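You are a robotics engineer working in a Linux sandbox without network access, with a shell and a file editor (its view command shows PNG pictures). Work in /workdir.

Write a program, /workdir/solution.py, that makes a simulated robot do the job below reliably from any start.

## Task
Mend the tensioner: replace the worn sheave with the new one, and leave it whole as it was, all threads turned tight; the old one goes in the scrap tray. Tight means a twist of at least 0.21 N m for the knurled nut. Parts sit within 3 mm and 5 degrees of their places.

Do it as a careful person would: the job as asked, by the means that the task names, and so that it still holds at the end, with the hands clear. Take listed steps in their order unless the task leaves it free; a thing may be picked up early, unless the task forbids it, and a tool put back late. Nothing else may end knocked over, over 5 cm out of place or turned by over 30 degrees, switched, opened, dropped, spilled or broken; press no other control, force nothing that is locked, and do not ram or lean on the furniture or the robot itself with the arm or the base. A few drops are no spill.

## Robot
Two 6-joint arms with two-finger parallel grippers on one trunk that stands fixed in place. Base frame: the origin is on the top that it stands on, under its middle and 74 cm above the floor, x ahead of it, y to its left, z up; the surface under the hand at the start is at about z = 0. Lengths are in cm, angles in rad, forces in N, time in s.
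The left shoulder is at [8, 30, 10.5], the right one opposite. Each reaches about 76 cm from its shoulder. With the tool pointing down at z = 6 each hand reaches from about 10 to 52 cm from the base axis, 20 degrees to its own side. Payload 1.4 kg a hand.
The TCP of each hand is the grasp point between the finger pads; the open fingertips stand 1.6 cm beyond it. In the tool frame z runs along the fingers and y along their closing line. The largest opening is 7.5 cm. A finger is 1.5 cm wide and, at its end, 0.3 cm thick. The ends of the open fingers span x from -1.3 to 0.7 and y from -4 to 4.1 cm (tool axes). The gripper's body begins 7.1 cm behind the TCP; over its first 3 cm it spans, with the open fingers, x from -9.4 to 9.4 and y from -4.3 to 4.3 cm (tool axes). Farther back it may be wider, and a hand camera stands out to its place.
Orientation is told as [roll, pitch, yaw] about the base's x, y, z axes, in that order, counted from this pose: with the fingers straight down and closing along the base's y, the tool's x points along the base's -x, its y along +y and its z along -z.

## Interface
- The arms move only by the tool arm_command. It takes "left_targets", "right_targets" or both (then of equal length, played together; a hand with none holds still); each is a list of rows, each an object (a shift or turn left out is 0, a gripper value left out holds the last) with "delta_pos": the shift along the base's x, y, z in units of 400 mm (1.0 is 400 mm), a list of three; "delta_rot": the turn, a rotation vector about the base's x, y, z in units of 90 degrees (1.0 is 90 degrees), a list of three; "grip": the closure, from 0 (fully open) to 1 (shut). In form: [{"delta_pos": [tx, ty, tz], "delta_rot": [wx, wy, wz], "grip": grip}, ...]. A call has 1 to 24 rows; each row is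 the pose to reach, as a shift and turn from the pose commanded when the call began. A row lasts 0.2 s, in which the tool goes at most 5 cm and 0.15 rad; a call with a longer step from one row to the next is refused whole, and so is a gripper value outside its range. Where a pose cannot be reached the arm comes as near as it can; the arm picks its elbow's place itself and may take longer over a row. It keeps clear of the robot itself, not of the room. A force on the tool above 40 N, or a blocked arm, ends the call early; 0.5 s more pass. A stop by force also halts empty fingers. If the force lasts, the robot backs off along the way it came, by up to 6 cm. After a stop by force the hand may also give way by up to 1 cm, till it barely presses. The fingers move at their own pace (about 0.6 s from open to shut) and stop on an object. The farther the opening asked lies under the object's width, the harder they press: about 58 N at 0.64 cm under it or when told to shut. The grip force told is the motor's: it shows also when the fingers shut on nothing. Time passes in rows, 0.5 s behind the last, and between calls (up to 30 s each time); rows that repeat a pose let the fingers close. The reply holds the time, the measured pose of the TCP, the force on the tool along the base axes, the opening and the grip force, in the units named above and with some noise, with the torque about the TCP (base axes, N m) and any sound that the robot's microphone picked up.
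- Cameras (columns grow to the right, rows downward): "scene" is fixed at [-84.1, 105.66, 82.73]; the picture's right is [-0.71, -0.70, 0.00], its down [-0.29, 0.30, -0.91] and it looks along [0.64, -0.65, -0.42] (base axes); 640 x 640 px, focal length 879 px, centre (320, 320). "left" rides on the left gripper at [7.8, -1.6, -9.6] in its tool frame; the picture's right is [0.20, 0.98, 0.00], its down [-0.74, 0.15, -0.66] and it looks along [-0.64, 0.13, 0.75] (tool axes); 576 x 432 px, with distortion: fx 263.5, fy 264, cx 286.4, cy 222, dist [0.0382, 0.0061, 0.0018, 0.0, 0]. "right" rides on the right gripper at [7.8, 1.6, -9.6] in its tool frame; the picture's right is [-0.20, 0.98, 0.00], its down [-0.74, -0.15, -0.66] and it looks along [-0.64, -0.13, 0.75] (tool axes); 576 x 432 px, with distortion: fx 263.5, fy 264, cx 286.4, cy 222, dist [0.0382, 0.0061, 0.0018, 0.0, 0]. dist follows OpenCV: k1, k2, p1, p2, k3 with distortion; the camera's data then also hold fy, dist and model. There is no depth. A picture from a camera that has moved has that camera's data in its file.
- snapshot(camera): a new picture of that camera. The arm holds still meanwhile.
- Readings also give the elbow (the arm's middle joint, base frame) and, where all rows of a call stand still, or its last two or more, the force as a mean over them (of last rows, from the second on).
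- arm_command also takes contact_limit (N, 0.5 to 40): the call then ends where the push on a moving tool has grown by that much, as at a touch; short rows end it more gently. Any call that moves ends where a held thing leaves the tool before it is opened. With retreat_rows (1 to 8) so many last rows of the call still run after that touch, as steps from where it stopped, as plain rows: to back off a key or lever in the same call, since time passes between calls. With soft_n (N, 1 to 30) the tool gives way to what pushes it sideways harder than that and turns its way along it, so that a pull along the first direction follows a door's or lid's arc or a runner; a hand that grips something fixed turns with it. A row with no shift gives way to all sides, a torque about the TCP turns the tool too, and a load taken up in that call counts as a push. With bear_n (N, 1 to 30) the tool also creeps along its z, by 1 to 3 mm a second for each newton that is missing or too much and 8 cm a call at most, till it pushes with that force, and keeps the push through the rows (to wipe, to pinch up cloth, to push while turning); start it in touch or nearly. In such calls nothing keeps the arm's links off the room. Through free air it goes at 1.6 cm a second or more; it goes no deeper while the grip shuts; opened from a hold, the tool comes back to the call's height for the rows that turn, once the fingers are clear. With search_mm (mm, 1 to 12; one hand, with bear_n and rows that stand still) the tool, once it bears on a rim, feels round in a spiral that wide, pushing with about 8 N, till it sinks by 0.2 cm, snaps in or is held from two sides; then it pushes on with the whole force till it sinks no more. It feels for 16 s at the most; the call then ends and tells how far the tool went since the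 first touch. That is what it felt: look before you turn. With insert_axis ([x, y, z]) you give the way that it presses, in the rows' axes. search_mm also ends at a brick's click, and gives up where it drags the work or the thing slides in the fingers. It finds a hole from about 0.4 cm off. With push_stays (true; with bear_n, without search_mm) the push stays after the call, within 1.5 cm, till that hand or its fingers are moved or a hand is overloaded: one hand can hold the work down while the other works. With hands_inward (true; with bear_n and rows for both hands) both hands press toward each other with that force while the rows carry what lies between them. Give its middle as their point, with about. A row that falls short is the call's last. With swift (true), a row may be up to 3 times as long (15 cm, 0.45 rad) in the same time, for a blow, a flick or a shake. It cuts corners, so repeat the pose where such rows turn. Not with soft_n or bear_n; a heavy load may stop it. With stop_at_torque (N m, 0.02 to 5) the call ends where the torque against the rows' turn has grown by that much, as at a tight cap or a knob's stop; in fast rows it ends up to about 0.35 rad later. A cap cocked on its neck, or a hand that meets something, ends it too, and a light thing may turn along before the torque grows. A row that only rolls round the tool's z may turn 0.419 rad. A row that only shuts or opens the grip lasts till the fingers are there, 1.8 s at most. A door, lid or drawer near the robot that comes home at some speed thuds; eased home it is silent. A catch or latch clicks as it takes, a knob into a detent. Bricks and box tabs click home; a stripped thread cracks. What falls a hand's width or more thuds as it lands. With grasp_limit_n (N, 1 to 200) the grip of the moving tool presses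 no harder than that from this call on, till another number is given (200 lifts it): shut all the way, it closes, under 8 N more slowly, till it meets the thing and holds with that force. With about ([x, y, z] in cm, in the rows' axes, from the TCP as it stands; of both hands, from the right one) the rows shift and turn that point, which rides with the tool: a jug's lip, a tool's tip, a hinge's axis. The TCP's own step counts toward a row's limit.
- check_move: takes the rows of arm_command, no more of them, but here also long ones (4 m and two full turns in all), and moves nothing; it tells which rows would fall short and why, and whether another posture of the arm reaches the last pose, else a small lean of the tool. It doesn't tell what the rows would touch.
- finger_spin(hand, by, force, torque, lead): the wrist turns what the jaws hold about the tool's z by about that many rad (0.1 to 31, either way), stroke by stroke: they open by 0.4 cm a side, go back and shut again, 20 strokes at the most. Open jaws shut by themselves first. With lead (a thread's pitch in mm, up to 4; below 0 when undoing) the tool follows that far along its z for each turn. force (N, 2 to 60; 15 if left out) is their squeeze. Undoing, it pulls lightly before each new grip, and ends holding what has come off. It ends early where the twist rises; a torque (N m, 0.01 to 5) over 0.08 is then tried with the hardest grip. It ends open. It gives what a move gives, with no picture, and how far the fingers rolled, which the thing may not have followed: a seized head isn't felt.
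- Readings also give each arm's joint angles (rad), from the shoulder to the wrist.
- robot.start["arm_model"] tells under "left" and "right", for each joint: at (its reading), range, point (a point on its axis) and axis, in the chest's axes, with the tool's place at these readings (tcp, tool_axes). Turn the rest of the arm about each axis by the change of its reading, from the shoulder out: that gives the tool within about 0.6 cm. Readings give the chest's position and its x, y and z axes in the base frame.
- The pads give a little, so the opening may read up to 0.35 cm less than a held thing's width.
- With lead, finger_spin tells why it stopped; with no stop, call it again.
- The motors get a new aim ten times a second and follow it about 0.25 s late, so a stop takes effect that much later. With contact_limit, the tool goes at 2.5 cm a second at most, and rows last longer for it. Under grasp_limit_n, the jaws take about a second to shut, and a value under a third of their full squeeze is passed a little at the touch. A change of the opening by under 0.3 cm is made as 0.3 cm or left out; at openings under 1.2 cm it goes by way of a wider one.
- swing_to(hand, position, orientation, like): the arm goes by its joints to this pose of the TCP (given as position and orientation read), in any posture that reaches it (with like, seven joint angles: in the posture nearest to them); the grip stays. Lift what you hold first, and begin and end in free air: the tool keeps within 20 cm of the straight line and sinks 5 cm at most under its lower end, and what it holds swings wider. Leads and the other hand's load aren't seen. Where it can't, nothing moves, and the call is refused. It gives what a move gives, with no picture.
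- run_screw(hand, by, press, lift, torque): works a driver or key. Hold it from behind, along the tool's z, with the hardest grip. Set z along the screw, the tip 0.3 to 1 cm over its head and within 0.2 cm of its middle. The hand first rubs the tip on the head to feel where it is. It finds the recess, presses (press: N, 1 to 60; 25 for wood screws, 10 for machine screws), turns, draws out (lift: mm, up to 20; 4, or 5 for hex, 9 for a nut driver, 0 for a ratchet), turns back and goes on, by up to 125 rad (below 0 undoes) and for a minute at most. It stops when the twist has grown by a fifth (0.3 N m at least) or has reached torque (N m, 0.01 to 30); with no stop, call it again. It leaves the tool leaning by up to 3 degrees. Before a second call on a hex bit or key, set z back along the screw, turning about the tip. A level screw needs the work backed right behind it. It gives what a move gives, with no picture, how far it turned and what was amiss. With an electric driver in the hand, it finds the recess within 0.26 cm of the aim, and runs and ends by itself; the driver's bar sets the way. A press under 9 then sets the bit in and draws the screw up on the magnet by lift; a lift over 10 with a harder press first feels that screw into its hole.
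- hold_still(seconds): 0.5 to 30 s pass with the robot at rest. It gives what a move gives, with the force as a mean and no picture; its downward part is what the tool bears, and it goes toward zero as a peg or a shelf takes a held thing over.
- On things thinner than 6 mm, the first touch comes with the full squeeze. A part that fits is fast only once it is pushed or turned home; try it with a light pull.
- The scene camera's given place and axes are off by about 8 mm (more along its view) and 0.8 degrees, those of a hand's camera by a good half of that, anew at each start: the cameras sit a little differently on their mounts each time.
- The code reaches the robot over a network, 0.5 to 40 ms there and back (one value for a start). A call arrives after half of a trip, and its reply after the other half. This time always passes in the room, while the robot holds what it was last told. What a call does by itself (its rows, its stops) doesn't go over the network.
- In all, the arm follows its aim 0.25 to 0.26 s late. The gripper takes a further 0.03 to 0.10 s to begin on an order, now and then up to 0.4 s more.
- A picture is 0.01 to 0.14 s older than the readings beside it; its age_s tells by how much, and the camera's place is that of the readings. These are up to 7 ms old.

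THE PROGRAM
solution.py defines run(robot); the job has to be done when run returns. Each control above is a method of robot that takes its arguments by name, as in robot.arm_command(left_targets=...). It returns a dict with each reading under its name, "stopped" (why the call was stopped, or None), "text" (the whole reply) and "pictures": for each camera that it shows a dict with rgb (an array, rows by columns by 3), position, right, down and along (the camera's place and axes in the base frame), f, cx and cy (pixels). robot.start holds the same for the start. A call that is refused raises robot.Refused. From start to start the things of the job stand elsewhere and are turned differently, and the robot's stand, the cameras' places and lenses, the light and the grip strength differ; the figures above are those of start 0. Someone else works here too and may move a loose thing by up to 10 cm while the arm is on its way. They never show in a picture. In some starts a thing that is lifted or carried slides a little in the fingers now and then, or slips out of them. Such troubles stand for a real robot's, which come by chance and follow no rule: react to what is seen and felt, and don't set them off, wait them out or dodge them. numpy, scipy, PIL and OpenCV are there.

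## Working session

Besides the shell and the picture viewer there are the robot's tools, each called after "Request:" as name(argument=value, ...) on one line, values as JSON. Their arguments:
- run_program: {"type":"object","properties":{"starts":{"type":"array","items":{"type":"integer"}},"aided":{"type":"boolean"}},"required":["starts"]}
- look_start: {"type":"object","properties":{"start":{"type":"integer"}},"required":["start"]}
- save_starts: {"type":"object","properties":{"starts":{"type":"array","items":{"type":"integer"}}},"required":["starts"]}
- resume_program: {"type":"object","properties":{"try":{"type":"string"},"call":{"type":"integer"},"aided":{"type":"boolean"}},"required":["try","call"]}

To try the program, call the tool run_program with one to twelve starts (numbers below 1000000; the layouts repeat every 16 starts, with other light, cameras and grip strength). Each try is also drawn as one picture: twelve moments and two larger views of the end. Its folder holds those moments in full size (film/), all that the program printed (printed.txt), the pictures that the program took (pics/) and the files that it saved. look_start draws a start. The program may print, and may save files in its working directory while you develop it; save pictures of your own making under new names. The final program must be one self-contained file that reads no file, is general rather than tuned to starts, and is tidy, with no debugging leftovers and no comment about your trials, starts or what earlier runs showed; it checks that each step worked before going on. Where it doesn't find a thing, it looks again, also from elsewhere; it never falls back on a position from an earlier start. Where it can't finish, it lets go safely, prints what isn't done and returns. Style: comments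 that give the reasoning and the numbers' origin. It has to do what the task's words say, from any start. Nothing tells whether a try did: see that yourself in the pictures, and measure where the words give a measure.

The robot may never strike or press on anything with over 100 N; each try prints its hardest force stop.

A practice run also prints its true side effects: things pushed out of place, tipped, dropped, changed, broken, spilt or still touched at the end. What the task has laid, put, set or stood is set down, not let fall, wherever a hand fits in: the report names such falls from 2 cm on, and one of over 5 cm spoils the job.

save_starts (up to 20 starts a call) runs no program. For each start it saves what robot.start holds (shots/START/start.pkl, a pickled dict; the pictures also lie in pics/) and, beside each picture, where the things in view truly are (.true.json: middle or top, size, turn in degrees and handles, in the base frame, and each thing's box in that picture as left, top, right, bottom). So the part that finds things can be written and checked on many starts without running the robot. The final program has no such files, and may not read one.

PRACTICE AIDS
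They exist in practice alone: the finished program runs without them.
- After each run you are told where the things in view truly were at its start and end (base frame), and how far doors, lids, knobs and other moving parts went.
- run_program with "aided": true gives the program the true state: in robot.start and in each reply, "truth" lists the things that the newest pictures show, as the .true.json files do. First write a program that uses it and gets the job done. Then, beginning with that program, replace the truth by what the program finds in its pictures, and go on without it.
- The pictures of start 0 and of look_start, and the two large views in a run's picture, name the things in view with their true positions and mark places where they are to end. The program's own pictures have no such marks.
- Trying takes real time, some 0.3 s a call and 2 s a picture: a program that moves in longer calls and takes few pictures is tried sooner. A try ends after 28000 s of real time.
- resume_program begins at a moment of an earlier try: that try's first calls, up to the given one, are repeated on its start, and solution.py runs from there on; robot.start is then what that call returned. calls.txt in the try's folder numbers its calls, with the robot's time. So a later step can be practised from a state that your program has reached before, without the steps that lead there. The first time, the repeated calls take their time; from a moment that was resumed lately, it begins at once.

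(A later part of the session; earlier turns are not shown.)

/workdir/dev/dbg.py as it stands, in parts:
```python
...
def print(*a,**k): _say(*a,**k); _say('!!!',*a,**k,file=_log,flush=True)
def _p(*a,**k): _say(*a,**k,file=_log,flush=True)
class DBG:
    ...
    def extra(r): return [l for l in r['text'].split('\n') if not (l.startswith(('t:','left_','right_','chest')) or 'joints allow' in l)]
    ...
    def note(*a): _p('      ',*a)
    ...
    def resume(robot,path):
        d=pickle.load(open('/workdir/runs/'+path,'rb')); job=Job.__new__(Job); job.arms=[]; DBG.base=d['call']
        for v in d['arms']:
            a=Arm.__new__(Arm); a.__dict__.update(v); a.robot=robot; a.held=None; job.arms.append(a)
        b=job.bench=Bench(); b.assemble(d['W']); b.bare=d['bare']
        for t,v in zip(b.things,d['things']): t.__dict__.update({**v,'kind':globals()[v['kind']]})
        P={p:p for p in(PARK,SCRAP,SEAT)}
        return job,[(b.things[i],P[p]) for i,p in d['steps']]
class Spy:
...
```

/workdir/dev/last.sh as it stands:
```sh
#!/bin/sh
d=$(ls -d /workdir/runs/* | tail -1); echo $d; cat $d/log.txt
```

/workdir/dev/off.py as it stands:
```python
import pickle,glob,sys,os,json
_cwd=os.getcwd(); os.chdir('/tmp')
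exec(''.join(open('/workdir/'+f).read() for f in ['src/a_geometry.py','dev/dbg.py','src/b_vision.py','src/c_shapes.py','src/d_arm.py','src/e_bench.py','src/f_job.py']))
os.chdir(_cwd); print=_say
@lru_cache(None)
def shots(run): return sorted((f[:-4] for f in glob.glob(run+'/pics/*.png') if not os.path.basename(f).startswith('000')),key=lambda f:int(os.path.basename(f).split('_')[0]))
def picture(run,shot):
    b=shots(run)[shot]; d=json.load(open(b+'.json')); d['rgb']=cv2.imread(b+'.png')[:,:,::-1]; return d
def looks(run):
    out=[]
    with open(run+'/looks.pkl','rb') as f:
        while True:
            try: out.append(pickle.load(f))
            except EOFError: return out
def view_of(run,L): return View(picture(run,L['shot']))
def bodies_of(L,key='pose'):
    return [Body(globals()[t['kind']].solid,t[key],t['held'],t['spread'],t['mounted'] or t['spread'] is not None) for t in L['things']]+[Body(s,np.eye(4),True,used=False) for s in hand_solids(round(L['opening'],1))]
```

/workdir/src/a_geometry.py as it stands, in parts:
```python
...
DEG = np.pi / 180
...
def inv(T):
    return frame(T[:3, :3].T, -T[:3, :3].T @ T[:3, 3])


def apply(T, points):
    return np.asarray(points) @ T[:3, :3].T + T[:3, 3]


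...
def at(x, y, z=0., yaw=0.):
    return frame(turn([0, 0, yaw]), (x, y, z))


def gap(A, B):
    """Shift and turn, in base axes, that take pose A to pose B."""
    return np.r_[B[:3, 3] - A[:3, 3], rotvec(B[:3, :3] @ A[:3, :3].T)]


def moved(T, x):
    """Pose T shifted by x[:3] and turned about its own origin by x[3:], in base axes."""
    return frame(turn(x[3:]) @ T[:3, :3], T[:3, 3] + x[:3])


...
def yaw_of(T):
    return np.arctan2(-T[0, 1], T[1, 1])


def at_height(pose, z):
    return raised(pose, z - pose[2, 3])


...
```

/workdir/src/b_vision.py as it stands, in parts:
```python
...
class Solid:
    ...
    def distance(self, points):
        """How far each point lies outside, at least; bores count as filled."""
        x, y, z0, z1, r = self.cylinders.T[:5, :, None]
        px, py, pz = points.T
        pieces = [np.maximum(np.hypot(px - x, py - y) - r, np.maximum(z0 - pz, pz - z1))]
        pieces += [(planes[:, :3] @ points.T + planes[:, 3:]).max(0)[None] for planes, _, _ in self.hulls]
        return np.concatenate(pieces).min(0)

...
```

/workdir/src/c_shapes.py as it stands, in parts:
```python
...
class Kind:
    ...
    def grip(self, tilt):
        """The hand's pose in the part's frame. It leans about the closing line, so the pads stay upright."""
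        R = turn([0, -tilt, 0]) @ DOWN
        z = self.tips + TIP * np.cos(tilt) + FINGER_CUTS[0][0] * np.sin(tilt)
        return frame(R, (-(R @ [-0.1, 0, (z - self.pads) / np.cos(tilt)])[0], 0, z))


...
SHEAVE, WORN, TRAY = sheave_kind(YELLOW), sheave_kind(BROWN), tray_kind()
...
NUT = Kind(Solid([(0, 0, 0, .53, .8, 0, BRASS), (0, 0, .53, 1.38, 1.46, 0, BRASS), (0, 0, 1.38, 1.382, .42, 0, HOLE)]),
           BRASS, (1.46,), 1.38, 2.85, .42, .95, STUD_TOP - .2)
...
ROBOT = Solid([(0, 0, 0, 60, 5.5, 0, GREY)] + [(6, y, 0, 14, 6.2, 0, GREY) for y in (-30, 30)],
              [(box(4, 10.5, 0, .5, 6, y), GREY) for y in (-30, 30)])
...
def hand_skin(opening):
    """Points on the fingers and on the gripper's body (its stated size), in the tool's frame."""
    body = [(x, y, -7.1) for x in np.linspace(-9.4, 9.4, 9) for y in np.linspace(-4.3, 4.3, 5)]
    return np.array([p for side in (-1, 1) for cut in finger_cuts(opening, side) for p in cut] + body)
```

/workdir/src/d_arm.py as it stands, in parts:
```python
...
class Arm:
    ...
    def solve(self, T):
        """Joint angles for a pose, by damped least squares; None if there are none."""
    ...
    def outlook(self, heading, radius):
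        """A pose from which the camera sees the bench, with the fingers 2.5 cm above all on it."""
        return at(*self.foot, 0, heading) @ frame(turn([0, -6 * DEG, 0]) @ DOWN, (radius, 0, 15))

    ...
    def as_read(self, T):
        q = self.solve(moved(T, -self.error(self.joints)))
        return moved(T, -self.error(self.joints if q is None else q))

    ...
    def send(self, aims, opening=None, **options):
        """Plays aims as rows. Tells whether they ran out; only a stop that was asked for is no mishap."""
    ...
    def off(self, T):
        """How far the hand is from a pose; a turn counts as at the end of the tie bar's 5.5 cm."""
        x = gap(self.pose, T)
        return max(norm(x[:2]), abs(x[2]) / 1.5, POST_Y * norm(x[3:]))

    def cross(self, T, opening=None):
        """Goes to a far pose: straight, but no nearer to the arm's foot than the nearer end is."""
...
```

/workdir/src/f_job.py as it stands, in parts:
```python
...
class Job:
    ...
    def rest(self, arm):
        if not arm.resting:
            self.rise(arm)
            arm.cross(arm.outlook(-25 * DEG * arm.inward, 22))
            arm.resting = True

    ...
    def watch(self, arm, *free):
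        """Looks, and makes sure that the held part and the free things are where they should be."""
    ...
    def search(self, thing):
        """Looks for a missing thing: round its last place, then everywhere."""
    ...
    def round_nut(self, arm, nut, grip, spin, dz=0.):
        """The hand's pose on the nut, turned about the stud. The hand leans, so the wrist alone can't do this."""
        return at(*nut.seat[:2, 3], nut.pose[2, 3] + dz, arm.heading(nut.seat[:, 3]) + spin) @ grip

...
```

```bash
cd /workdir && sed -n '318,354p;421,465p;520,562p' runs/025_start0/log.txt | grep -v truth | cut -c1-215
```

```text
STEP tie bar on the bench call 239 real 212 cpu 16
   [241] t=455.3 l pos [17.67 21.78 13.65] spin 61 lag [-0.01  0.02 -0.05] [-0.1 -0.2 -0. ] F [-1.2 -0.5 -1.6] w 4.39 0.1   
   [242] t=460.0 l pos [25.91  5.26 14.06] spin -39 lag [0.04 0.06 0.08] [-0.2 -0.4  0.2] F [-2.3  3.1 -2.3] w 4.7 0.1   
  look 77 [243] l pos [25.79  5.34 14.01] surprise [-0.02  0.06 -0.03] [-0.1 -0.2  0. ] sd 0.03 319/331 | tie bar 121/121 [25.87  4.93  8.5 ] yaw 90.0
   [244] t=461.5 l pos [25.82  5.12 12.67] spin -39 lag [-0.09  0.02  0.26] [-0.  -0.2 -0.1] F [-4.7  6.8 -4.2] w 4.7 0.0   
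  look 78 [245] l pos [25.79  5.17 12.69] surprise [0.02 0.09 0.03] [-0.1 -0.3 -0. ] sd 0.03 337/349 | tie bar 134/134 [25.87  4.93  8.49] yaw 90.0
   [246] t=463.2 l pos [25.98  5.14 10.37] spin -39 lag [-0.03 -0.02  0.33] [ 0.1 -0.2 -0. ] F [ 0.7 -0.9  1.5] w 4.7 0.1   
   [247] t=464.2 l pos [25.9   5.24 10.08] spin -39 lag [-0.01  0.01  0.15] [ 0.1 -0.  -0. ] F [ 1.2 -1.7  1.7] w 4.7 0.0   
   [248] t=465.1 l pos [25.87  5.22 10.08] spin -39 lag [-0.01  0.02 -0.03] [ 0.1  0.2 -0.2] F [ 0.8 -0.9 -0.9] w 4.7 0.1   
   [249] t=466.1 l pos [25.83  5.2  10.18] spin -39 lag [-0.05  0.02 -0.11] [ 0.   0.3 -0.3] F [ 0.  -0.5  0.4] w 4.7 0.1   
  look 79 [250] l pos [25.7   5.17 10.11] surprise [-0.04 -0.02 -0.05] [ 0.1 -0.1 -0. ] sd 0.01 354/376 | tie bar 166/168 [25.87  4.94  8.46] yaw 90.0
   [251] t=467.3 l pos [25.87  5.1  10.26] spin -38 lag [-0.12 -0.03 -0.09] [ 0.2  0.3 -0.2] F [ 1.9 -3.4  1.2] w 4.7 0.1   
  look 80 [252] l pos [25.77  5.17 10.22] surprise [-0.03  0.01 -0.08] [ 0.1 -0.2 -0. ] sd 0.01 362/382 | tie bar 163/166 [25.86  4.94  8.46] yaw 90.0
   [253] t=468.9 l pos [25.9   5.16 10.23] spin -38 lag [-0.09  0.   -0.09] [ 0.3  0.2 -0. ] F [ 1.  -0.8 -0.3] w 2.93 57.8   
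   [254] t=471.0 l pos [25.89  5.17 12.66] spin -38 lag [-0.01  0.01 -0.07] [ 0.2  0.2 -0. ] F [-2.4  2.1 -1.9] w 2.93 57.5   
   [255] t=472.0 l pos [25.87  5.16 13.97] spin -38 lag [-0.03 -0.01 -0.  ] [-0.1 -0.1  0. ] F [-1.5  1.7 -2.3] w 2.93 58.1   
  look 81 [256] l pos [25.79  5.18 13.98] surprise [-0.07 -0.01 -0.03] [-0.2 -0.  -0.2] sd 0.03 153/156 | tie bar 115/117 [25.78  4.95 12.23] ax [0.1 0.1] in [ 0.01 -0.01  1.76] yaw 90.0
   [257] t=474.5 l pos [12.03 12.05 13.95] spin -30 lag [-0.03 -0.17  0.01] [0.  0.4 0.2] F [ 0.8 -4.1 -1. ] w 2.93 58.2   
   [258] t=476.2 l pos [11.96 12.22  7.9 ] spin -30 lag [-0.09  0.    0.16] [-0.1  0.4  0.1] F [-0.4  0.8 -0.5] w 2.93 57.7   
  look 82 [259] l pos [11.85 12.2   7.94] surprise [-0.06 -0.08  0.03] [-0.1  0.3  0.1] sd 0.04 203/258 | tie bar 111/119 [11.78 11.97  6.16] ax [0.9 0. ] in [ 0.01 -0.01  1.79] yaw 78.5
   [260] t=477.9 l pos [12.08 12.25  5.86] spin -31 lag [-0.16  0.07  0.23] [0.1 0.6 0. ] F [-0.2  0.1 -0.8] w 2.93 57.5   
  look 83 [261] l pos [12.03 12.28  5.82] surprise [-0.02 -0.05 -0.01] [-0.1  0.4  0.1] sd 0.04 161/204 | tie bar 117/119 [11.97 12.06  4.04] ax [ 0.4 -0.1] in [ 0.01 -0.01  1.79] yaw 78.3
   [262] t=479.8 l pos [12.15 12.1   2.72] spin -31 lag [-0.14 -0.01  0.16] [0.3 0.7 0.1] F [1.2 0.2 0.2] w 2.93 58.4   
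  look 84 [263] l pos [12.05 12.14  2.71] surprise [-0.02 -0.04 -0.01] [-0.   0.2  0.1] sd 0.05 131/166 | tie bar 117/119 [12.01 11.94  0.96] ax [ 0.1 -0.4] in [ 0.01 -0.01  1.76] yaw 78.3
   [264] t=481.7 l pos [12.15 12.19  1.71] spin -31 lag [-0.12  0.08  0.46] [0.1 0.3 0.1] F [0.  0.2 4.1] w 2.93 58.1   
  look 85 [265] l pos [12.01 12.24  1.75] surprise [-0.06 -0.02  0.03] [-0.   0.2  0.1] sd 0.05 108/150 | tie bar 117/119 [11.98 12.02 -0.  ] ax [-0.2 -0.1] in [ 0.01 -0.    1.76] yaw 78.2
   [266] t=482.6 l pos [12.03 12.2   1.76] spin -30 lag [ 0.02 -0.04  0.02] [ 0.  -0.  -0.1] F [1.7 0.6 0.2] w 2.93 58.2   
   [267] t=483.5 l pos [12.04 12.2   1.76] spin -30 lag [ 0.03 -0.04  0.02] [-0.1 -0.  -0.1] F [ 1.3 -1.1 -0.1] w 4.63 0.1   
   [268] t=485.7 l pos [11.97 12.2   6.15] spin -30 lag [-0.07 -0.   -0.12] [ 0.2  0.1 -0.1] F [ 0.   0.6 -1.3] w 4.63 0.0   
  look 86 [269] l pos [11.95 12.21  6.12] surprise [-0.01 -0.04  0.04] [0.  0.3 0.1] sd 0.03 153/188 | tie bar 122/122 [11.95 12.06 -0.  ] yaw 78.2
STEP right upper spacer on the bench call 268 real 231 cpu 18
STEP new sheave on the tensioner call 322 real 264 cpu 21
   [324] t=549.3 r pos [ 21.49 -21.94  13.41] spin 0 lag [-0.07 -0.03 -0.29] [ 0.  -0.2  0. ] F [-1.3 -0.3 -1.3] w 5.23 0.0   
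   [325] t=551.9 r pos [ 25.76 -39.25  14.96] spin 0 lag [-0.19  0.05 -0.03] [0.  0.1 0.3] F [-3.1  1.  -1.6] w 5.23 0.0   
   [326] t=553.4 l pos [23.49 32.86 15.48] spin 0 lag [0.17 0.01 0.2 ] [-0.1 -0.3  0. ] F [-1.6  1.2 -1.8] w 5.23 0.0   
   [327] t=555.1 l pos [23.3  32.83  9.29] spin 0 lag [-0.02 -0.03  0.22] [-0.2 -0.   0. ] F [3.1 0.7 2.9] w 5.23 0.2   
  look 106 [328] l pos [23.29 32.85  9.22] surprise [-0.02 -0.02 -0.04] [-0.1  0.1  0. ] sd 0.08 20/23 | new sheave 104/131 [23.59 32.88 -0.  ]
   [329] t=557.2 l pos [23.2  32.86  5.22] spin 0 lag [-0.15 -0.    0.17] [ 0.1 -0.1 -0.1] F [0.8 0.2 0.8] w 5.23 0.0   
  look 107 [330] l pos [23.23 32.89  5.21] surprise [-0.   -0.   -0.05] [0.  0.1 0. ] sd 0.1 0/0 | new sheave 112/145 [23.6 32.9  0. ]
   [331] t=558.9 l pos [23.47 32.94  3.15] spin 0 lag [0.02 0.1  0.25] [ 0.1 -0.  -0.2] F [-0.7 -0.1  1.5] w 5.23 0.1   
   [332] t=559.8 l pos [23.45 32.92  3.11] spin 0 lag [0.12 0.17 0.29] [ 0.2 -0.  -0.4] F [-0.2  0.1  2. ] w 5.23 0.0   
   [333] t=560.8 l pos [23.45 32.92  3.1 ] spin 0 lag [0.23 0.23 0.31] [ 0.2 -0.  -0.5] F [ 0.1 -0.6  0.8] w 5.23 0.0   
   [334] t=561.7 l pos [23.45 32.92  3.1 ] spin 0 lag [0.34 0.29 0.34] [ 0.3 -0.  -0.7] F [-0.1 -0.7  0.3] w 5.23 0.0   
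  look 108 [335] l pos [23.43 32.94  3.08] surprise [-0.   -0.   -0.04] [-0.   0.1 -0. ] sd 0.1 0/0 | new sheave 122/160 [23.58 32.92  0.  ]
   [336] t=562.8 l pos [23.46 32.91  3.08] spin 0 lag [0.36 0.29 0.33] [ 0.3 -0.1 -0.7] F [ 2.8 -0.1  1.6] w 3.36 57.4   
   [337] t=565.1 l pos [23.62 32.98  5.38] spin 0 lag [ 0.15  0.07 -0.19] [ 0.   0.7 -0.3] F [ 0.1 -0.9 -2.6] w 3.36 57.9   
   [338] t=567.2 l pos [23.92 33.18 15.24] spin -1 lag [ 0.3   0.2  -0.04] [ 0.  -0.2 -0.3] F [-1.5 -0.7 -2. ] w 3.36 57.4   
  look 109 [339] l pos [23.88 33.16 15.25] surprise [-0.04 -0.02  0.02] [-0.1  0.  -0. ] sd 0.08 37/38 | new sheave 121/162 [24.03 33.19 12.12] ax [-0.1  0. ] in [0.27 0.   3.12]
   [340] t=571.1 l pos [26.15 -0.13 15.25] spin -1 lag [ 0.35  0.32 -0.08] [ 0.1  0.  -0.3] F [-2.7  2.4 -2.9] w 3.36 58.2   
  look 110 [341] l pos [26.23 -0.06 15.19] surprise [ 0.11  0.04 -0.03] [ 0.1  0.  -0. ] sd 0.04 138/138 | new sheave 95/137 [26.28 -0.13 12.13] ax [ 0.8 -0.8] in [ 0.29 -0.01  3.05]
   [342] t=572.4 l pos [25.82 -0.59 14.27] spin 0 lag [ 0.33  0.2  -0.14] [ 0.7  0.6 -0.4] F [ 2.2 -1.   1.1] w 3.36 58.0   
   [343] t=573.3 l pos [25.78 -0.49 14.26] spin 0 lag [ 0.33  0.16 -0.2 ] [ 0.8  0.7 -0.6] F [ 2.8 -1.6 -0.2] w 3.36 58.0   
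  look 111 [344] l pos [25.7  -0.48 14.24] surprise [ 0.08  0.05 -0.03] [ 0.1  0.1 -0.1] sd 0.04 141/142 | new sheave 94/138 [25.77 -0.59 11.18] ax [0.5 0. ] in [ 0.29 -0.01  3.05]
   [345] t=574.8 l pos [25.76 -0.45 12.22] spin 0 lag [ 0.24  0.16 -0.15] [ 0.5  0.5 -0.4] F [ 1.6 -2.7  0.9] w 3.36 57.9   
  look 112 [346] l pos [25.68 -0.47 12.18] surprise [ 0.03  0.02 -0.04] [ 0.1  0.1 -0.2] sd 0.03 158/164 | new sheave 91/135 [25.79 -0.59  9.11] ax [-0.1  0.3] in [ 0.28 -0.01  3.06]
   [347] t=575.9 l pos [25.8  -0.39 12.3 ] spin 0 lag [ 0.22  0.24 -0.05] [ 0.4  0.2 -0.4] F [-2.1  3.2 -3. ] w 3.36 58.0   
   [348] t=576.8 l pos [25.76 -0.4  12.31] spin 0 lag [0.21 0.3  0.08] [ 0.3 -0.2 -0.4] F [-0.3  0.2 -1.2] w 3.36 57.5   
   [349] t=577.8 l pos [25.8  -0.5  12.17] spin 0 lag [0.24 0.26 0.08] [ 0.2 -0.3 -0.3] F [-0.9  1.9 -1.5] w 3.36 58.1   
  look 113 [350] l pos [25.74 -0.52 12.17] surprise [ 0.02 -0.   -0.01] [ 0.1  0.1 -0.2] sd 0.03 156/160 | new sheave 89/133 [25.84 -0.63  9.1 ] ax [-0.   0.3] in [ 0.29 -0.01  3.07]
   [351] t=579.9 l pos [25.8  -0.52 10.59] spin 0 lag [0.25 0.27 0.18] [ 0.4 -0.2 -0.4] F [ 0.8 -1.  -1. ] w 3.36 57.8   
  look 114 [352] l pos [25.76 -0.49 10.55] surprise [ 0.03  0.02 -0.01] [ 0.1  0.1 -0.1] sd 0.02 165/179 | new sheave 99/129 [25.85 -0.56  7.42] ax [-1.   1.3] in [ 0.33 -0.    3.12]
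   [353] t=582.5 l pos [25.85 -0.46  8.24] spin 0 lag [0.29 0.3  0.43] [ 0.3 -0.3 -0.4] F [ 1.8 -1.   1.9] w 3.36 58.3   
  look 115 [354] l pos [25.76 -0.48  8.24] surprise [-0.01 -0.01  0.  ] [ 0.1  0.  -0.2] sd 0.02 191/212 | new sheave 88/112 [25.84 -0.54  5.1 ] ax [-1.6  1.4] in [ 0.34 -0.01  3.12]
   [355] t=583.4 l pos [25.93 -0.4   8.31] spin -1 lag [0.17 0.08 0.07] [ 0.1 -0.1 -0.4] F [-3.3  2.  -5.5] w 3.36 58.0   
   [356] t=584.8 l pos [26.13 -0.27  8.31] spin -1 lag [0.37 0.21 0.07] [ 0.4 -0.8 -0.3] F [-0.3 -0.2  0.3] w 5.16 0.1   
   [357] t=586.5 l pos [26.36 -0.19 11.2 ] spin -2 lag [ 0.22  0.08 -0.12] [ 0.1  0.  -0.4] F [-1.6  0.  -1.4] w 5.16 0.0   
  look 116 [358] l pos [26.24 -0.25 11.14] surprise [-0.05 -0.05 -0.02] [ 0.1  0.1 -0.2] sd 0.02 244/281 | new sheave 76/100 [25.88 -0.55  5.13]
STEP right upper spacer on the tensioner call 357 real 286 cpu 22
STEP tie bar on the tensioner call 404 real 311 cpu 24
   [406] t=634.0 r pos [25.67 -0.82 13.7 ] spin 0 lag [-0.02 -0.04  0.  ] [ 0.  -0.2 -0. ] F [-4.9 -5.6 -4.7] w 4.27 0.0   
   [407] t=638.3 r pos [ 25.99 -39.33  14.79] spin 0 lag [ 0.03 -0.04 -0.18] [-0.3  0.1  0. ] F [1.7 0.6 0.2] w 4.27 0.1   
   [408] t=643.2 l pos [12.29 12.45 14.37] spin -32 lag [0.28 0.13 0.4 ] [-0.  -0.4 -0. ] F [ 1.3 -0.1  0.6] w 4.56 0.1   
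   [409] t=645.0 l pos [12.39 12.39  8.21] spin -32 lag [0.38 0.07 0.43] [-0.1 -0.5 -0.1] F [-1.2 -0.4  1.2] w 4.56 0.0   
  look 134 [410] l pos [12.3  12.45  8.26] surprise [-0.07 -0.05  0.03] [ 0.   0.2 -0. ] sd 0.03 179/236 | tie bar 108/108 [11.95 12.07 -0.  ] yaw 78.2
   [411] t=647.3 l pos [12.15 12.3   3.91] spin -31 lag [0.45 0.1  0.36] [-0.2 -0.2 -0.6] F [-0.4  0.1  1.5] w 4.56 0.1   
  look 135 [412] l pos [12.08 12.37  3.93] surprise [-0.03 -0.    0.05] [-0.   0.3  0. ] sd 0.02 128/151 | tie bar 142/143 [11.94 12.01 -0.  ] yaw 78.2
   [413] t=649.0 l pos [12.   12.25  1.75] spin -31 lag [0.36 0.11 0.34] [-0.1 -0.  -0.8] F [ 1.9 -0.5  2. ] w 4.56 0.0   
  look 136 [414] l pos [11.91 12.33  1.74] surprise [-0.03  0.02  0.04] [-0.1  0.1  0.2] sd 0.02 96/126 | tie bar 169/173 [11.92 12.05 -0.  ] yaw 78.2
   [415] t=650.5 l pos [11.95 12.25  1.74] spin -30 lag [0.32 0.08 0.34] [-0.1  0.  -0.4] F [ 0.9 -1.1  1.9] w 2.93 57.9   
   [416] t=652.9 l pos [12.16 12.53  4.1 ] spin -31 lag [ 0.19  0.28 -0.14] [ 0.6  0.1 -0.4] F [-1.  -0.5 -2.6] w 2.93 57.9   
   [417] t=655.0 l pos [12.51 12.75 13.96] spin -33 lag [0.33 0.21 0.01] [-0.  -0.1 -0.5] F [-0.6  0.5 -3.2] w 2.93 58.2   
  look 137 [418] l pos [12.41 12.74 13.93] surprise [-0.05 -0.04  0.  ] [ 0.1  0.1 -0.2] sd 0.04 289/356 | tie bar 114/118 [12.36 12.52 12.15] ax [ 0.1 -0.6] in [-0.   -0.    1.79] yaw 77.1
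   [419] t=657.3 l pos [26.25  5.31 13.97] spin -39 lag [ 0.37  0.13 -0.  ] [-0.1 -0.1 -0.4] F [-1.9  1.  -2.3] w 2.93 57.6   
  look 138 [420] l pos [26.13  5.32 13.94] surprise [-0.07 -0.07 -0.01] [-0.1  0.  -0.2] sd 0.03 141/145 | tie bar 110/113 [26.12  5.08 12.21] ax [0.  0.1] in [ 0.   -0.01  1.75] yaw 89.6
   [421] t=658.6 l pos [26.05  5.27 12.98] spin -39 lag [0.45 0.27 0.06] [ 0.1  0.1 -0.7] F [ 0.7  0.4 -0.9] w 2.93 58.4   
   [422] t=659.5 l pos [25.84  5.17 12.85] spin -38 lag [0.42 0.27 0.02] [ 0.2  0.4 -0.6] F [ 0.2  1.1 -1.7] w 2.93 58.1   
  look 139 [423] l pos [25.86  5.35 12.83] surprise [ 0.02  0.06 -0.04] [-0.  -0.1  0. ] sd 0.03 159/161 | tie bar 114/117 [25.84  5.12 11.09] ax [ 0.3 -0.2] in [ 0.   -0.01  1.75] yaw 90.4
   [424] t=660.6 l pos [25.84  5.15 12.87] spin -38 lag [ 0.31  0.31 -0.01] [ 0.5  0.3 -0.5] F [-0.2  0.6 -0.9] w 2.93 58.2   
  look 140 [425] l pos [25.75  5.15 12.87] surprise [ 0.01  0.03 -0.06] [-0.1 -0.1  0. ] sd 0.03 161/161 | tie bar 111/114 [25.74  4.92 11.13] ax [ 0.  -0.2] in [ 0.   -0.01  1.75] yaw 90.2
   [426] t=661.7 l pos [25.87  5.08 12.86] spin -38 lag [ 0.23  0.24 -0.04] [ 0.6  0.2 -0.3] F [ 1.5 -0.9 -0.6] w 2.93 58.2   
   [427] t=662.6 l pos [25.83  5.02 12.84] spin -39 lag [ 0.19  0.1  -0.1 ] [ 0.5  0.3 -0.8] F [-2.   4.8 -3.7] w 2.93 57.4   
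   [428] t=663.6 l pos [25.96  5.15 12.84] spin -39 lag [ 0.27  0.08 -0.16] [ 0.3  0.5 -0.8] F [ 0.8 -1.  -1.7] w 2.93 58.3   
   [429] t=664.5 l pos [25.88  5.16 12.87] spin -38 lag [ 0.28  0.06 -0.2 ] [ 0.4  0.3 -0.5] F [ 0.4 -1.  -1.4] w 2.93 58.5   
  look 141 [430] l pos [25.81  5.16 12.87] surprise [ 0.01  0.02 -0.04] [-0.  -0.1 -0. ] sd 0.03 159/159 | tie bar 111/114 [25.81  4.92 11.14] ax [ 0.1 -0.2] in [ 0.   -0.01  1.75] yaw 90.4
   [431] t=666.6 l pos [25.94  5.19 11.36] spin -38 lag [ 0.33  0.11 -0.06] [ 0.2  0.2 -0.6] F [ 1.7 -0.8  0.6] w 2.93 58.2   
  look 142 [432] l pos [25.79  5.2  11.34] surprise [-0.04  0.   -0.04] [-0.1 -0.2 -0.1] sd 0.03 169/173 | tie bar 110/113 [25.79  4.96  9.63] ax [-0.1  0.2] in [-0.   -0.02  1.74] yaw 90.2
   [433] t=668.7 l pos [25.87  5.19 10.22] spin -38 lag [0.31 0.13 0.31] [ 0.2  0.2 -0.7] F [ 3.3 -3.8  2.5] w 2.93 58.4   
  look 143 [434] l pos [25.78  5.24 10.23] surprise [-0.06  0.01 -0.02] [-0.  -0.2 -0.1] sd 0.02 201/221 | tie bar 108/111 [25.79  5.    8.51] ax [-0.1  0. ] in [ 0.   -0.02  1.74] yaw 90.2
   [435] t=669.5 l pos [25.96  5.31 10.26] spin -39 lag [0.17 0.08 0.03] [ 0.1 -0.1 -0.6] F [-1.8  0.3 -1.8] w 2.93 57.7   
   [436] t=670.5 l pos [25.96  5.32 10.29] spin -39 lag [0.17 0.09 0.06] [ 0.1 -0.1 -0.6] F [-1.   0.  -1.8] w 4.63 0.0   
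   [437] t=672.2 l pos [26.1   5.43 13.44] spin -40 lag [0.14 0.11 0.14] [-0.   0.  -0.4] F [-1.2  0.8 -2.6] w 4.63 0.1   
  look 144 [438] l pos [26.03  5.45 13.42] surprise [-0.07 -0.   -0.  ] [-0.1 -0.1  0. ] sd 0.03 321/336 | tie bar 128/128 [25.86  4.93  8.43] yaw 89.9
STEP left nut on the tensioner call 437 real 330 cpu 26
```

```bash
cd /workdir && cat > /tmp/t1.py <<'EOF'
exec(open('/workdir/dev/off.py').read())
job,steps=DBG.resume(None,'025_start0/ck_437.pkl')
arm=job.arms[1]; nut=job.bench.nuts[1]
L=[L for L in looks('/workdir/runs/025_start0') if L['n']==165][0]
t=[t for t in L['things'] if t['held']][0]
arm.joints=L['joints']; arm.read=L['read']; nut.pose=t['pose']
held=inv(nut.pose); held=at(0,0,0,-yaw_of(held))@held
print(held); print(NUT.grip(8*DEG))
nut.pose=at_height(nut.seat,10.15)
for s in np.linspace(0,80,12):
    T=job.round_nut(arm,nut,held,s*DEG,-.1); R=arm.as_read(T)
    print(round(s),T[:3,3],R[:3,3],np.degrees(gap(R,T)[3:]),arm.solve(R))
print(np.degrees(arm.limits))
EOF
python /tmp/t1.py; ls runs/025_start0/ | head -30; grep -n '498' runs/025_start0/printed.txt | head -3;  sed -n 631,632p runs/025_start0/log.txt; sed -n 630p runs/025_start0/log.txt
```

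```text
[[-0.98  0.    0.18 -0.33]
 [ 0.    1.    0.   -0.02]
 [-0.18  0.   -0.98  2.03]
 [ 0.    0.    0.    1.  ]]
[[-0.99  0.    0.14 -0.25]
 [ 0.    1.    0.    0.  ]
 [-0.14  0.   -0.99  1.99]
 [ 0.    0.    0.    1.  ]]
0 [25.62 10.65 12.08] [25.54 11.24 12.02] [-1.13 -2.18 -0.38] [ 0.76  0.03  1.8   1.17  1.56 -0.01]
7 [25.59 10.62 12.08] [25.54 11.21 12.02] [-1.1  -2.18 -0.39] [0.75 0.03 1.79 1.17 1.58 0.11]
15 [25.57 10.58 12.08] [25.53 11.18 12.02] [-1.08 -2.18 -0.4 ] [0.75 0.04 1.79 1.18 1.6  0.23]
22 [25.55 10.54 12.08] [25.53 11.15 12.02] [-1.05 -2.17 -0.41] [0.74 0.04 1.79 1.19 1.62 0.35]
29 [25.54 10.5  12.08] [25.53 11.11 12.01] [-1.03 -2.16 -0.42] [0.74 0.04 1.79 1.19 1.64 0.47]
36 [25.53 10.46 12.08] [25.54 11.08 12.01] [-1.01 -2.15 -0.43] [0.73 0.04 1.79 1.21 1.66 0.59]
44 [25.53 10.42 12.08] [25.55 11.05 12.01] [-0.99 -2.13 -0.44] [0.73 0.04 1.79 1.22 1.68 0.71]
51 [25.54 10.38 12.08] [25.57 11.03 12.01] [-0.98 -2.11 -0.45] [0.73 0.04 1.79 1.24 1.69 0.84]
58 [25.55 10.34 12.08] [25.58 11.   12.01] [-0.96 -2.09 -0.46] [0.72 0.04 1.79 1.25 1.71 0.96]
65 [25.56 10.3  12.08] [25.61 10.98 12.01] [-0.95 -2.07 -0.47] [0.72 0.04 1.79 1.27 1.72 1.09]
73 [25.58 10.26 12.08] [25.63 10.97 12.01] [-0.95 -2.05 -0.47] [0.72 0.04 1.79 1.29 1.73 1.21]
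80 [25.6  10.22 12.08] [25.65 10.95 12.01] [-0.95 -2.02 -0.48] [0.71 0.04 1.78 1.32 1.74 1.34]
[[-148.  173.]
 [ -88.  118.]
 [   2.  175.]
 [ -88.   88.]
 [   2.  178.]
 [-118.  118.]]
calls.txt
ck_134.pkl
ck_239.pkl
ck_268.pkl
ck_296.pkl
ck_31.pkl
ck_322.pkl
ck_357.pkl
ck_404.pkl
ck_437.pkl
film
film.png
fit
log.txt
looks.pkl
pics
printed.txt
solution.py
!!! Trying again: the left arm stopped: stopped in row 9 (left hand): the held thing left the tool; the commanded pose is now the measured one.
   [499] t=731.2 l pos [27.75 10.57 13.66] spin 61 lag [-0.36  0.26 -0.03] [ 0.6  0.9 -0.1] F [-1.6  0.8 -1.5] w 0.0 44.4   
   [498] t=730.2 l pos [28.12 10.31 12.4 ] spin 61 lag [2.49 0.03 0.25] [  0.4  -5.  -16.3] F [-0.1  0.4 -0.1] w 0.0 44.5  stopped in row 9 (left hand): the held thing left the tool; the commanded pose is now the measured one ['stopped in row 9 (left hand): the held thing left the tool; the commanded pose is now the measured one']
```

```bash
cd /workdir && cat > dev/mkx.sh <<'EOF'
#!/bin/sh
# usage: mkx.sh experiment.py  (defines exp(robot))
cd /workdir
cat src/a_geometry.py dev/dbg.py src/b_vision.py src/c_shapes.py src/d_arm.py src/e_bench.py src/f_job.py $1 > solution.py
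cat >> solution.py <<EOT

def run(robot):
    try: exp(Spy(robot))
    except Exception: print(traceback.format_exc())
EOT
python -c "compile(open('solution.py').read(),'s','exec')"
EOF
cat > /tmp/x1.py <<'EOF'
def exp(robot):
    job,steps=DBG.resume(robot,'025_start0/ck_437.pkl'); DBG.base=496
    arm=job.arms[1]; nut=job.bench.nuts[1]
    f=open('/workdir/runs/025_start0/looks.pkl','rb')
    while True:
        L=pickle.load(f)
        if L['n']==165: break
    arm.note(robot.start); arm.read=L['read']
    arm.aim=moved(arm.read,-np.r_[0.39,0.13,0.51,np.array([0.3,-0.3,-0.4])*DEG])
    held=inv([t for t in L['things'] if t['held']][0]['pose']); held=at(0,0,0,-yaw_of(held))@held
    nut.pose,nut.mounted=at_height(nut.seat,10.15),True
    try:
        for s in np.linspace(0,80,12)[1:]:
            arm.send([arm.as_read(job.round_nut(arm,nut,held,s*DEG,-.1))]); _p('   torque',arm.torque)
            job.watch(arm,nut)
    except Mishap as m: _p(m)
    # dead band
    arm=job.arms[0]
    def raw(rows):
        r=robot.arm_command(right_targets=[{'delta_pos':[v/40 for v in x[:3]],'delta_rot':[v/90 for v in x[3:]]} for x in rows]); return np.r_[r['right_position'],np.degrees(r['right_orientation'])],r
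    def probe():
        raw([[0,0,1.5,0,0,0]]*2); return raw([[0,0,-1.5,0,0,0]]*3)[0]
    a=probe()
    for name,rows,n in [('y.05',[[0,.05,0,0,0,0]]*2,6),('y.1',[[0,-.1,0,0,0,0]]*2,6),('y.15',[[0,.15,0,0,0,0]]*2,6),('y.19',[[0,-.19,0,0,0,0]]*2,6),('y.25',[[0,.25,0,0,0,0]]*2,6),
          ('det',[[0,0,.3,0,0,0]]+[[0,-.1,0,0,0,0]]*2,6),('r.3',[[0,0,0,0,0,.3]]*2,6),('r.8',[[0,0,0,0,0,-.8]]*2,6),('r1.5',[[0,0,0,0,0,1.5]]*2,6)]:
        for _ in range(n): p,r=raw(rows)
        b=probe(); _p(name,'asked',np.array(rows[-1])*n,'got',b-a,DBG.extra(r)); a=b
    _p(r['text'])
EOF
sh dev/mkx.sh /tmp/x1.py
```

```text
(no output)
```

Request:
resume_program(try="025_start0", call=496, aided=true)

```text
start 0: the program ran to its end; ended at 807 s after 87 calls; force stops 0; side effects: none; picture: runs/026_start0/film.png
truly, at the start (base frame, cm): sheave middle [25.5, 10.5, 3.0], turned -90.0 degrees; sheave middle [25.5, -0.5, 3.0], turned -90.0 degrees; sheave middle [25.5, 10.5, 6.3], turned -90.0 degrees; shaft spacer middle [25.5, 10.5, 8.0], turned -90.0 degrees; sheave middle [23.2, 32.9, 1.2], turned 83.0 degrees; shaft spacer middle [25.5, -0.5, 8.0], turned -90.0 degrees; tie bar middle [25.5, 5.0, 9.0], turned -90.0 degrees; knurled nut middle [25.5, 10.5, 10.2], turned -90.0 degrees; knurled nut middle [25.5, -0.5, 10.2], turned -90.0 degrees; worn sheave middle [25.5, -0.5, 6.3], turned -90.0 degrees; scrap top [21.2, -21.8, 0.4], turned -73.0 degrees; scrap tray middle [21.2, -21.8, 1.6], turned -73.0 degrees; repair clipboard middle [58.0, -43.0, 0.6], turned -99.0 degrees; tensioner leaflet middle [53.3, 1.0, 13.3], turned -78.0 degrees
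truly, at the end (base frame, cm): sheave middle [25.5, 10.5, 3.0], turned -90.0 degrees; sheave middle [25.5, -0.5, 3.0], turned -90.0 degrees; sheave middle [25.5, 10.5, 6.3], turned -90.0 degrees; shaft spacer middle [25.5, 10.5, 8.0], turned -90.0 degrees; sheave middle [25.5, -0.5, 6.3], turned 16.0 degrees; shaft spacer middle [25.5, -0.5, 8.0], turned -127.0 degrees; tie bar middle [25.5, 5.1, 9.0], turned -90.0 degrees; knurled nut middle [25.5, 10.5, 11.0], turned -135.0 degrees; knurled nut middle [13.7, -11.7, 0.7], turned -111.0 degrees; worn sheave middle [21.4, -21.8, 1.6], turned -119.0 degrees; scrap top [21.2, -21.8, 0.4], turned -73.0 degrees; scrap tray middle [21.2, -21.8, 1.6], turned -73.0 degrees; tensioner leaflet middle [53.3, 1.0, 13.3], turned -78.0 degrees; repair clipboard middle [58.0, -43.0, 0.6], turned -99.0 degrees
```

```bash
cd /workdir && sh dev/last.sh | cut -c1-230
```

```text
/workdir/runs/026_start0
   [498] t=728.1 l pos [25.72 10.69 12.19] spin 4 lag [0.12 0.07 0.11] [ 0.2  0.3 -2.9] F [-1.3  0.  -2.7] w 2.88 57.6   
   torque -0.39
      truth: sheave [25.5, 10.5, 3.0] y-90.0 t0; sheave [25.5, -0.5, 3.0] y-90.0 t0; sheave [25.5, 10.5, 6.3] y-90.0 t0; shaft spacer [25.5, 10.5, 8.0] y-90.0 t0; sheave [25.5, -0.5, 6.3] y16.0 t0; shaft spacer [25.5, -0.5, 8.0] y
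  look 0 [499] l pos [25.66 10.59 12.2 ] surprise [-0.07 -0.1   0.02] [-0.   0.2 -0.3] sd 0.02 373/419 | left nut 48/59 [25.87 10.43 10.2 ]
   [500] t=729.1 l pos [25.83 10.48 12.24] spin 13 lag [ 0.25 -0.1   0.11] [-0.1  0.3 -1.9] F [ 3.9 -4.8  2.8] w 2.81 58.0   
   torque -0.22
  look 1 [501] l pos [25.78 10.47 12.2 ] surprise [-0.09 -0.11 -0.  ] [-0.   0.2 -0.6] sd 0.02 349/403 | left nut 45/54 [25.87 10.43 10.21]
   [502] t=730.0 l pos [25.96 10.37 12.19] spin 20 lag [ 0.4  -0.17  0.04] [-0.2 -0.1 -1.6] F [-1.7  1.2 -3.9] w 2.69 57.4   
   torque -0.16
  look 2 [503] l pos [25.95 10.39 12.19] surprise [-0.02 -0.09  0.01] [-0.1  0.2 -0.2] sd 0.02 356/417 | left nut 45/52 [25.87 10.43 10.22]
   [504] t=730.9 l pos [26.08 10.33 12.23] spin 24 lag [ 0.52 -0.18  0.07] [-0.2 -0.3 -4.8] F [ 5.1 -4.8  1.1] w 2.66 58.2   
   torque -0.75
  look 3 [505] l pos [26.   10.37 12.19] surprise [-0.07 -0.04 -0.  ] [ 0.   0.  -0.4] sd 0.02 364/413 | left nut 49/55 [25.87 10.44 10.21]
   [506] t=732.0 l pos [26.11 10.37 12.2 ] spin 30 lag [ 0.56 -0.1   0.05] [-0.  -0.5 -6.2] F [-1.9  6.  -5.4] w 2.74 58.1   
   torque -0.99
  look 4 [507] l pos [26.09 10.33 12.21] surprise [-0.06 -0.08  0.05] [-0.1  0.  -0.6] sd 0.02 334/374 | left nut 44/54 [25.86 10.43 10.21]
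   [508] t=732.9 l pos [26.25 10.26 12.26] spin 38 lag [ 0.71 -0.17  0.1 ] [-0.3 -0.9 -5. ] F [ 2.   2.9 -2.3] w 2.81 57.8   
   torque -0.76
  look 5 [509] l pos [26.27 10.33 12.23] surprise [-0.01  0.01  0.03] [-0.  -0.1 -0.4] sd 0.02 292/337 | left nut 44/62 [25.86 10.43 10.18]
   [510] t=734.5 l pos [28.03 10.3  12.54] spin 47 lag [ 2.49 -0.09  0.37] [-0.3 -4.8 -0.9] F [-0.6  0.2  0.5] w 0.0 44.2  stopped in row 1 (left hand): the held thing left the tool; the commanded pose is now the measured one ['st
the left arm stopped: stopped in row 1 (left hand): the held thing left the tool; the commanded pose is now the measured one
y.05 asked [0.  0.3 0.  0.  0.  0. ] got [ 0.03  0.09  0.01 -0.06 -0.17 -0.06] []
y.1 asked [ 0.  -0.6  0.   0.   0.   0. ] got [ 0.04 -0.45  0.27  0.    0.    0.06] []
y.15 asked [0.  0.9 0.  0.  0.  0. ] got [-0.03  0.89 -0.21  0.11  0.34  0.  ] []
y.19 asked [ 0.   -1.14  0.    0.    0.    0.  ] got [ 0.05 -1.18  0.06 -0.17 -0.34  0.  ] []
y.25 asked [0.  1.5 0.  0.  0.  0. ] got [-0.02  1.45 -0.03  0.17  0.23  0.  ] []
det asked [ 0.  -0.6  0.   0.   0.   0. ] got [-0.03 -0.48 -0.04  0.   -0.23  0.  ] []
r.3 asked [0.  0.  0.  0.  0.  1.8] got [-0.08  0.06 -0.08 -0.06  0.4   1.6 ] []
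r.8 asked [ 0.   0.   0.   0.   0.  -4.8] got [ 0.02  0.11 -0.07  0.17 -0.29 -4.47] []
r1.5 asked [0. 0. 0. 0. 0. 9.] got [ 0.01 -0.22  0.13 -0.29  0.    8.71] []
t: 804.9
left_position: [27.88, 10.98, 12.37]
left_orientation: [0.009, -0.221, 0.112]
left_ft_force: [0.1, 0.0, -0.4]
left_ft_torque: [0.0, -0.08, -0.02]
left_grip_width: 0.0
left_finger_force: 44.9
left_joint angles: [0.703, 0.047, 0.0, 1.765, 1.183, 1.737, 0.803]
left_elbow: [8.51, 27.89, 36.87]
right_position: [25.69, -38.71, 14.63]
right_orientation: [-0.026, -0.061, -0.412]
right_ft_force: [-1.4, -0.1, -1.6]
right_ft_torque: [0.0, -0.01, -0.01]
right_grip_width: 4.27
right_finger_force: 0.0
right_joint angles: [-0.4, -0.101, 0.0, 1.829, 1.354, 1.597, 0.012]
right_elbow: [5.39, -29.71, 36.81]
right joints allow a turn about the tool's z of: [2.094, -2.094]
chest position: [0.01, -0.02, 10.51]
chest axes: [[1.0, 0.0, 0.0], [0.0, 1.0, 0.0], [0.0, 0.0, 1.0]]
```

```bash
cd /workdir && cat > /tmp/x2.py <<'EOF'
def exp(robot):
    r=robot.start; _p(r['text'])
    def raw(rows,**k):
        r=robot.arm_command(left_targets=[{'delta_pos':[v/40 for v in x[:3]],'delta_rot':[v/90 for v in x[3:]]} for x in rows],**k)
        _p(rows[-1],'->',r['left_position'],np.degrees(r['left_orientation']),r['left_ft_force'],r['left_joint angles'],DBG.extra(r)); return r
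    def chk(x):
        r=robot.check_move(left_targets=[{'delta_pos':[v/40 for v in x[:3]],'delta_rot':[v/90 for v in x[3:]]}]); _p('check',x,r['text'][:400])
    for x in ([-.12,-.07,-.04,0,0,0],[-.5,0,0,0,0,0],[0,0,-.5,0,0,0],[-2,0,0,0,0,0]): chk(x)
    for _ in range(4): raw([[-.12,-.07,-.04,0,0,.2]]*2)
    raw([[0,0,2,0,0,0]]*3)
    raw([[0,0,-2,0,0,0]]*3)
    raw([[-.5,0,0,0,0,0]]*3)
    raw([[-.5,0,0,0,0,0]]*3)
    raw([[1,0,0,0,0,0]]*3)
EOF
sh dev/mkx.sh /tmp/x2.py
```

```text
(no output)
```

Request:
resume_program(try="025_start0", call=330)

```text
start 0: the program ran to its end; ended at 568 s after 13 calls; force stops 0; side effects: none; picture: runs/027_start0/film.png
truly, at the start (base frame, cm): sheave middle [25.5, 10.5, 3.0], turned -90.0 degrees; sheave middle [25.5, -0.5, 3.0], turned -90.0 degrees; sheave middle [25.5, 10.5, 6.3], turned -90.0 degrees; shaft spacer middle [25.5, 10.5, 8.0], turned -90.0 degrees; sheave middle [23.2, 32.9, 1.2], turned 83.0 degrees; shaft spacer middle [25.5, -0.5, 8.0], turned -90.0 degrees; tie bar middle [25.5, 5.0, 9.0], turned -90.0 degrees; knurled nut middle [25.5, 10.5, 10.2], turned -90.0 degrees; knurled nut middle [25.5, -0.5, 10.2], turned -90.0 degrees; worn sheave middle [25.5, -0.5, 6.3], turned -90.0 degrees; scrap top [21.2, -21.8, 0.4], turned -73.0 degrees; scrap tray middle [21.2, -21.8, 1.6], turned -73.0 degrees; repair clipboard middle [58.0, -43.0, 0.6], turned -99.0 degrees; tensioner leaflet middle [53.3, 1.0, 13.3], turned -78.0 degrees
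truly, at the end (base frame, cm): sheave middle [25.5, 10.5, 3.0], turned -90.0 degrees; sheave middle [25.5, -0.5, 3.0], turned -90.0 degrees; shaft spacer middle [25.5, -0.5, 4.7], turned -90.0 degrees; sheave middle [25.5, 10.5, 6.3], turned -90.0 degrees; sheave middle [23.3, 32.9, 1.2], turned 83.0 degrees; shaft spacer middle [15.5, -6.0, 0.5], turned -80.0 degrees; tie bar middle [11.6, 12.1, 0.5], turned -102.0 degrees; knurled nut middle [13.7, -11.7, 0.7], turned -111.0 degrees; worn sheave middle [21.4, -21.8, 1.6], turned -119.0 degrees; scrap top [21.2, -21.8, 0.4], turned -73.0 degrees; scrap tray middle [21.2, -21.8, 1.6], turned -73.0 degrees; repair clipboard middle [58.0, -43.0, 0.6], turned -99.0 degrees; tensioner leaflet middle [53.3, 1.0, 13.3], turned -78.0 degrees
```

```bash
cd /workdir && sh dev/last.sh | cut -c1-330
```

```text
/workdir/runs/027_start0
t: 558.9
left_position: [23.1, 32.88, 3.08]
left_orientation: [0.005, -0.097, 0.173]
left_ft_force: [0.4, -0.2, 1.5]
left_ft_torque: [-0.01, 0.06, -0.01]
left_grip_width: 5.23
left_finger_force: 0.2
left_joint angles: [-0.162, -0.241, 0.0, 2.405, 0.88, 1.578, 0.01]
left_elbow: [1.8, 29.31, 36.12]
right_position: [25.59, -38.95, 14.83]
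right_orientation: [-0.024, -0.063, -0.504]
right_ft_force: [-1.1, 1.3, -1.2]
right_ft_torque: [0.01, 0.03, 0.0]
right_grip_width: 5.23
right_finger_force: 0.1
right_joint angles: [-0.422, -0.101, 0.0, 1.82, 1.361, 1.6, 0.082]
right_elbow: [5.42, -29.71, 36.78]
left joints allow a turn about the tool's z of: [0.0, -2.269]
chest position: [0.01, -0.02, 10.51]
chest axes: [[1.0, 0.0, 0.0], [0.0, 1.0, 0.0], [0.0, 0.0, 1.0]]
check [-0.12, -0.07, -0.04, 0, 0, 0] every row is in reach
check [-0.5, 0, 0, 0, 0, 0] left hand would fall short: row 1 (row 1: the arm would meet the robot's body; short by 0.5 cm and 0.0 rad; no clear posture reaches the last pose from here; it does with the tool turned by [-0.209, 0.157, -0.017] rad about the base axes)
check [0, 0, -0.5, 0, 0, 0] left hand would fall short: row 1 (row 1: the arm would meet the robot's body; short by 0.4 cm and 0.0 rad; no clear posture reaches the last pose from here; it does with the tool turned by [-0.209, 0.157, -0.017] rad about the base axes)
check [-2, 0, 0, 0, 0, 0] left hand would fall short: row 1 (row 1: the arm would meet the robot's body; short by 2.0 cm and 0.0 rad; no clear posture reaches the last pose from here; it does with the tool turned by [-0.052, 0.262, 0.0] rad about the base axes)
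[-0.12, -0.07, -0.04, 0, 0, 0.2] -> [23.07, 32.83, 3.04] [ 0.29 -5.56  9.91] [0.9, 0.4, 0.7] [-0.161, -0.241, 0.0, 2.407, 0.878, 1.578, 0.012] []
[-0.12, -0.07, -0.04, 0, 0, 0.2] -> [23.07, 32.83, 3.03] [ 0.29 -5.56  9.91] [0.3, 0.7, 0.9] [-0.161, -0.241, 0.0, 2.407, 0.878, 1.578, 0.012] []
[-0.12, -0.07, -0.04, 0, 0, 0.2] -> [23.07, 32.83, 3.03] [ 0.29 -5.56  9.91] [-0.4, 0.2, 1.1] [-0.161, -0.241, 0.0, 2.407, 0.878, 1.578, 0.012] []
[-0.12, -0.07, -0.04, 0, 0, 0.2] -> [23.07, 32.83, 3.03] [ 0.29 -5.56  9.91] [0.7, 0.6, 0.9] [-0.161, -0.241, 0.0, 2.407, 0.878, 1.578, 0.012] []
[0, 0, 2, 0, 0, 0] -> [22.94, 32.76, 4.71] [ 0.29 -5.33 10.03] [0.2, 0.2, -0.1] [-0.159, -0.267, 0.0, 2.356, 0.958, 1.578, 0.016] []
[0, 0, -2, 0, 0, 0] -> [23.11, 32.82, 3.19] [ 0.29 -5.79 10.08] [-0.7, 0.3, 1.8] [-0.161, -0.246, 0.0, 2.405, 0.883, 1.578, 0.016] []
[-0.5, 0, 0, 0, 0, 0] -> [23.11, 32.82, 3.19] [ 0.29 -5.79 10.08] [0.5, 0.1, 1.2] [-0.161, -0.246, 0.0, 2.405, 0.883, 1.578, 0.016] ["left hand out of reach, approached as far as the arm can: row 1 (row 1: the arm would meet the robot's body; short by 0.5 cm and 0.0 rad)"]
[-0.5, 0, 0, 0, 0, 0] -> [23.1, 32.81, 3.19] [ 0.29 -5.79 10.08] [0.1, -0.9, 0.5] [-0.161, -0.246, 0.0, 2.405, 0.883, 1.578, 0.016] ["left hand out of reach, approached as far as the arm can: row 1 (row 1: the arm would meet the robot's body; short by 0.5 cm and 0.0 rad)"]
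[1, 0, 0, 0, 0, 0] -> [23.57, 32.75, 3.0] [ 0.34 -4.93 10.03] [-2.5, 0.7, 0.6] [-0.154, -0.208, 0.0, 2.384, 0.88, 1.578, 0.021] []
```

```bash
cd /workdir && cat > /tmp/x3.py <<'EOF'
import re
def exp(robot):
    job=Job(robot); arm=job.arms[1]; out=[]
    job.rest(job.arms[0])
    for h in (0,-40,-70,-85):
        arm.cross(arm.outlook(max(h,-68)*DEG,18),5.2)
        for z,tilt,spin in product((0,5),(0,8,20),(-90,-45,0,45,90)):
            g=SHEAVE.grip(tilt*DEG)
            P=lambda r,z=z: at(*arm.foot,0,h*DEG)@at(r,0,z,spin*DEG)@g
            def chk(Ts):
                xs=[gap(arm.aim,T) for T in Ts]
                return robot.check_move(left_targets=[{'delta_pos':(x[:3]/40).tolist(),'delta_rot':(x[3:]/(90*DEG)).tolist()} for x in xs])['text']
            r0=22 if h>-60 else 19
            for r1 in ([8] if h==0 else [30] if h<-60 else [8]):
                t=chk([P(r0,12),P(r0),P(r1)])
                m=re.search(r'row (\d): (.*?); short by ([\d.]+) cm',t)
                if not m: _p(h,z,tilt,spin,t[:100]); continue
                row,why,d=int(m[1]),m[2],float(m[3])
                if row<3: _p(h,z,tilt,spin,'row',row,why,d,'model',ROBOT.distance(apply(P(r0,12 if row==1 else z),hand_skin(5.2))).min().round(1)); continue
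                r=r1+d*np.sign(r0-r1); T=P(r); out.append((h,z,tilt,spin,r,T,why))
                _p(h,z,tilt,spin,why[:40],'r',round(r,1),'model',ROBOT.distance(apply(T,hand_skin(5.2))).min().round(1))
    pickle.dump(out,open('lim.pkl','wb'))
EOF
sh dev/mkx.sh /tmp/x3.py
```

```text
(no output)
```

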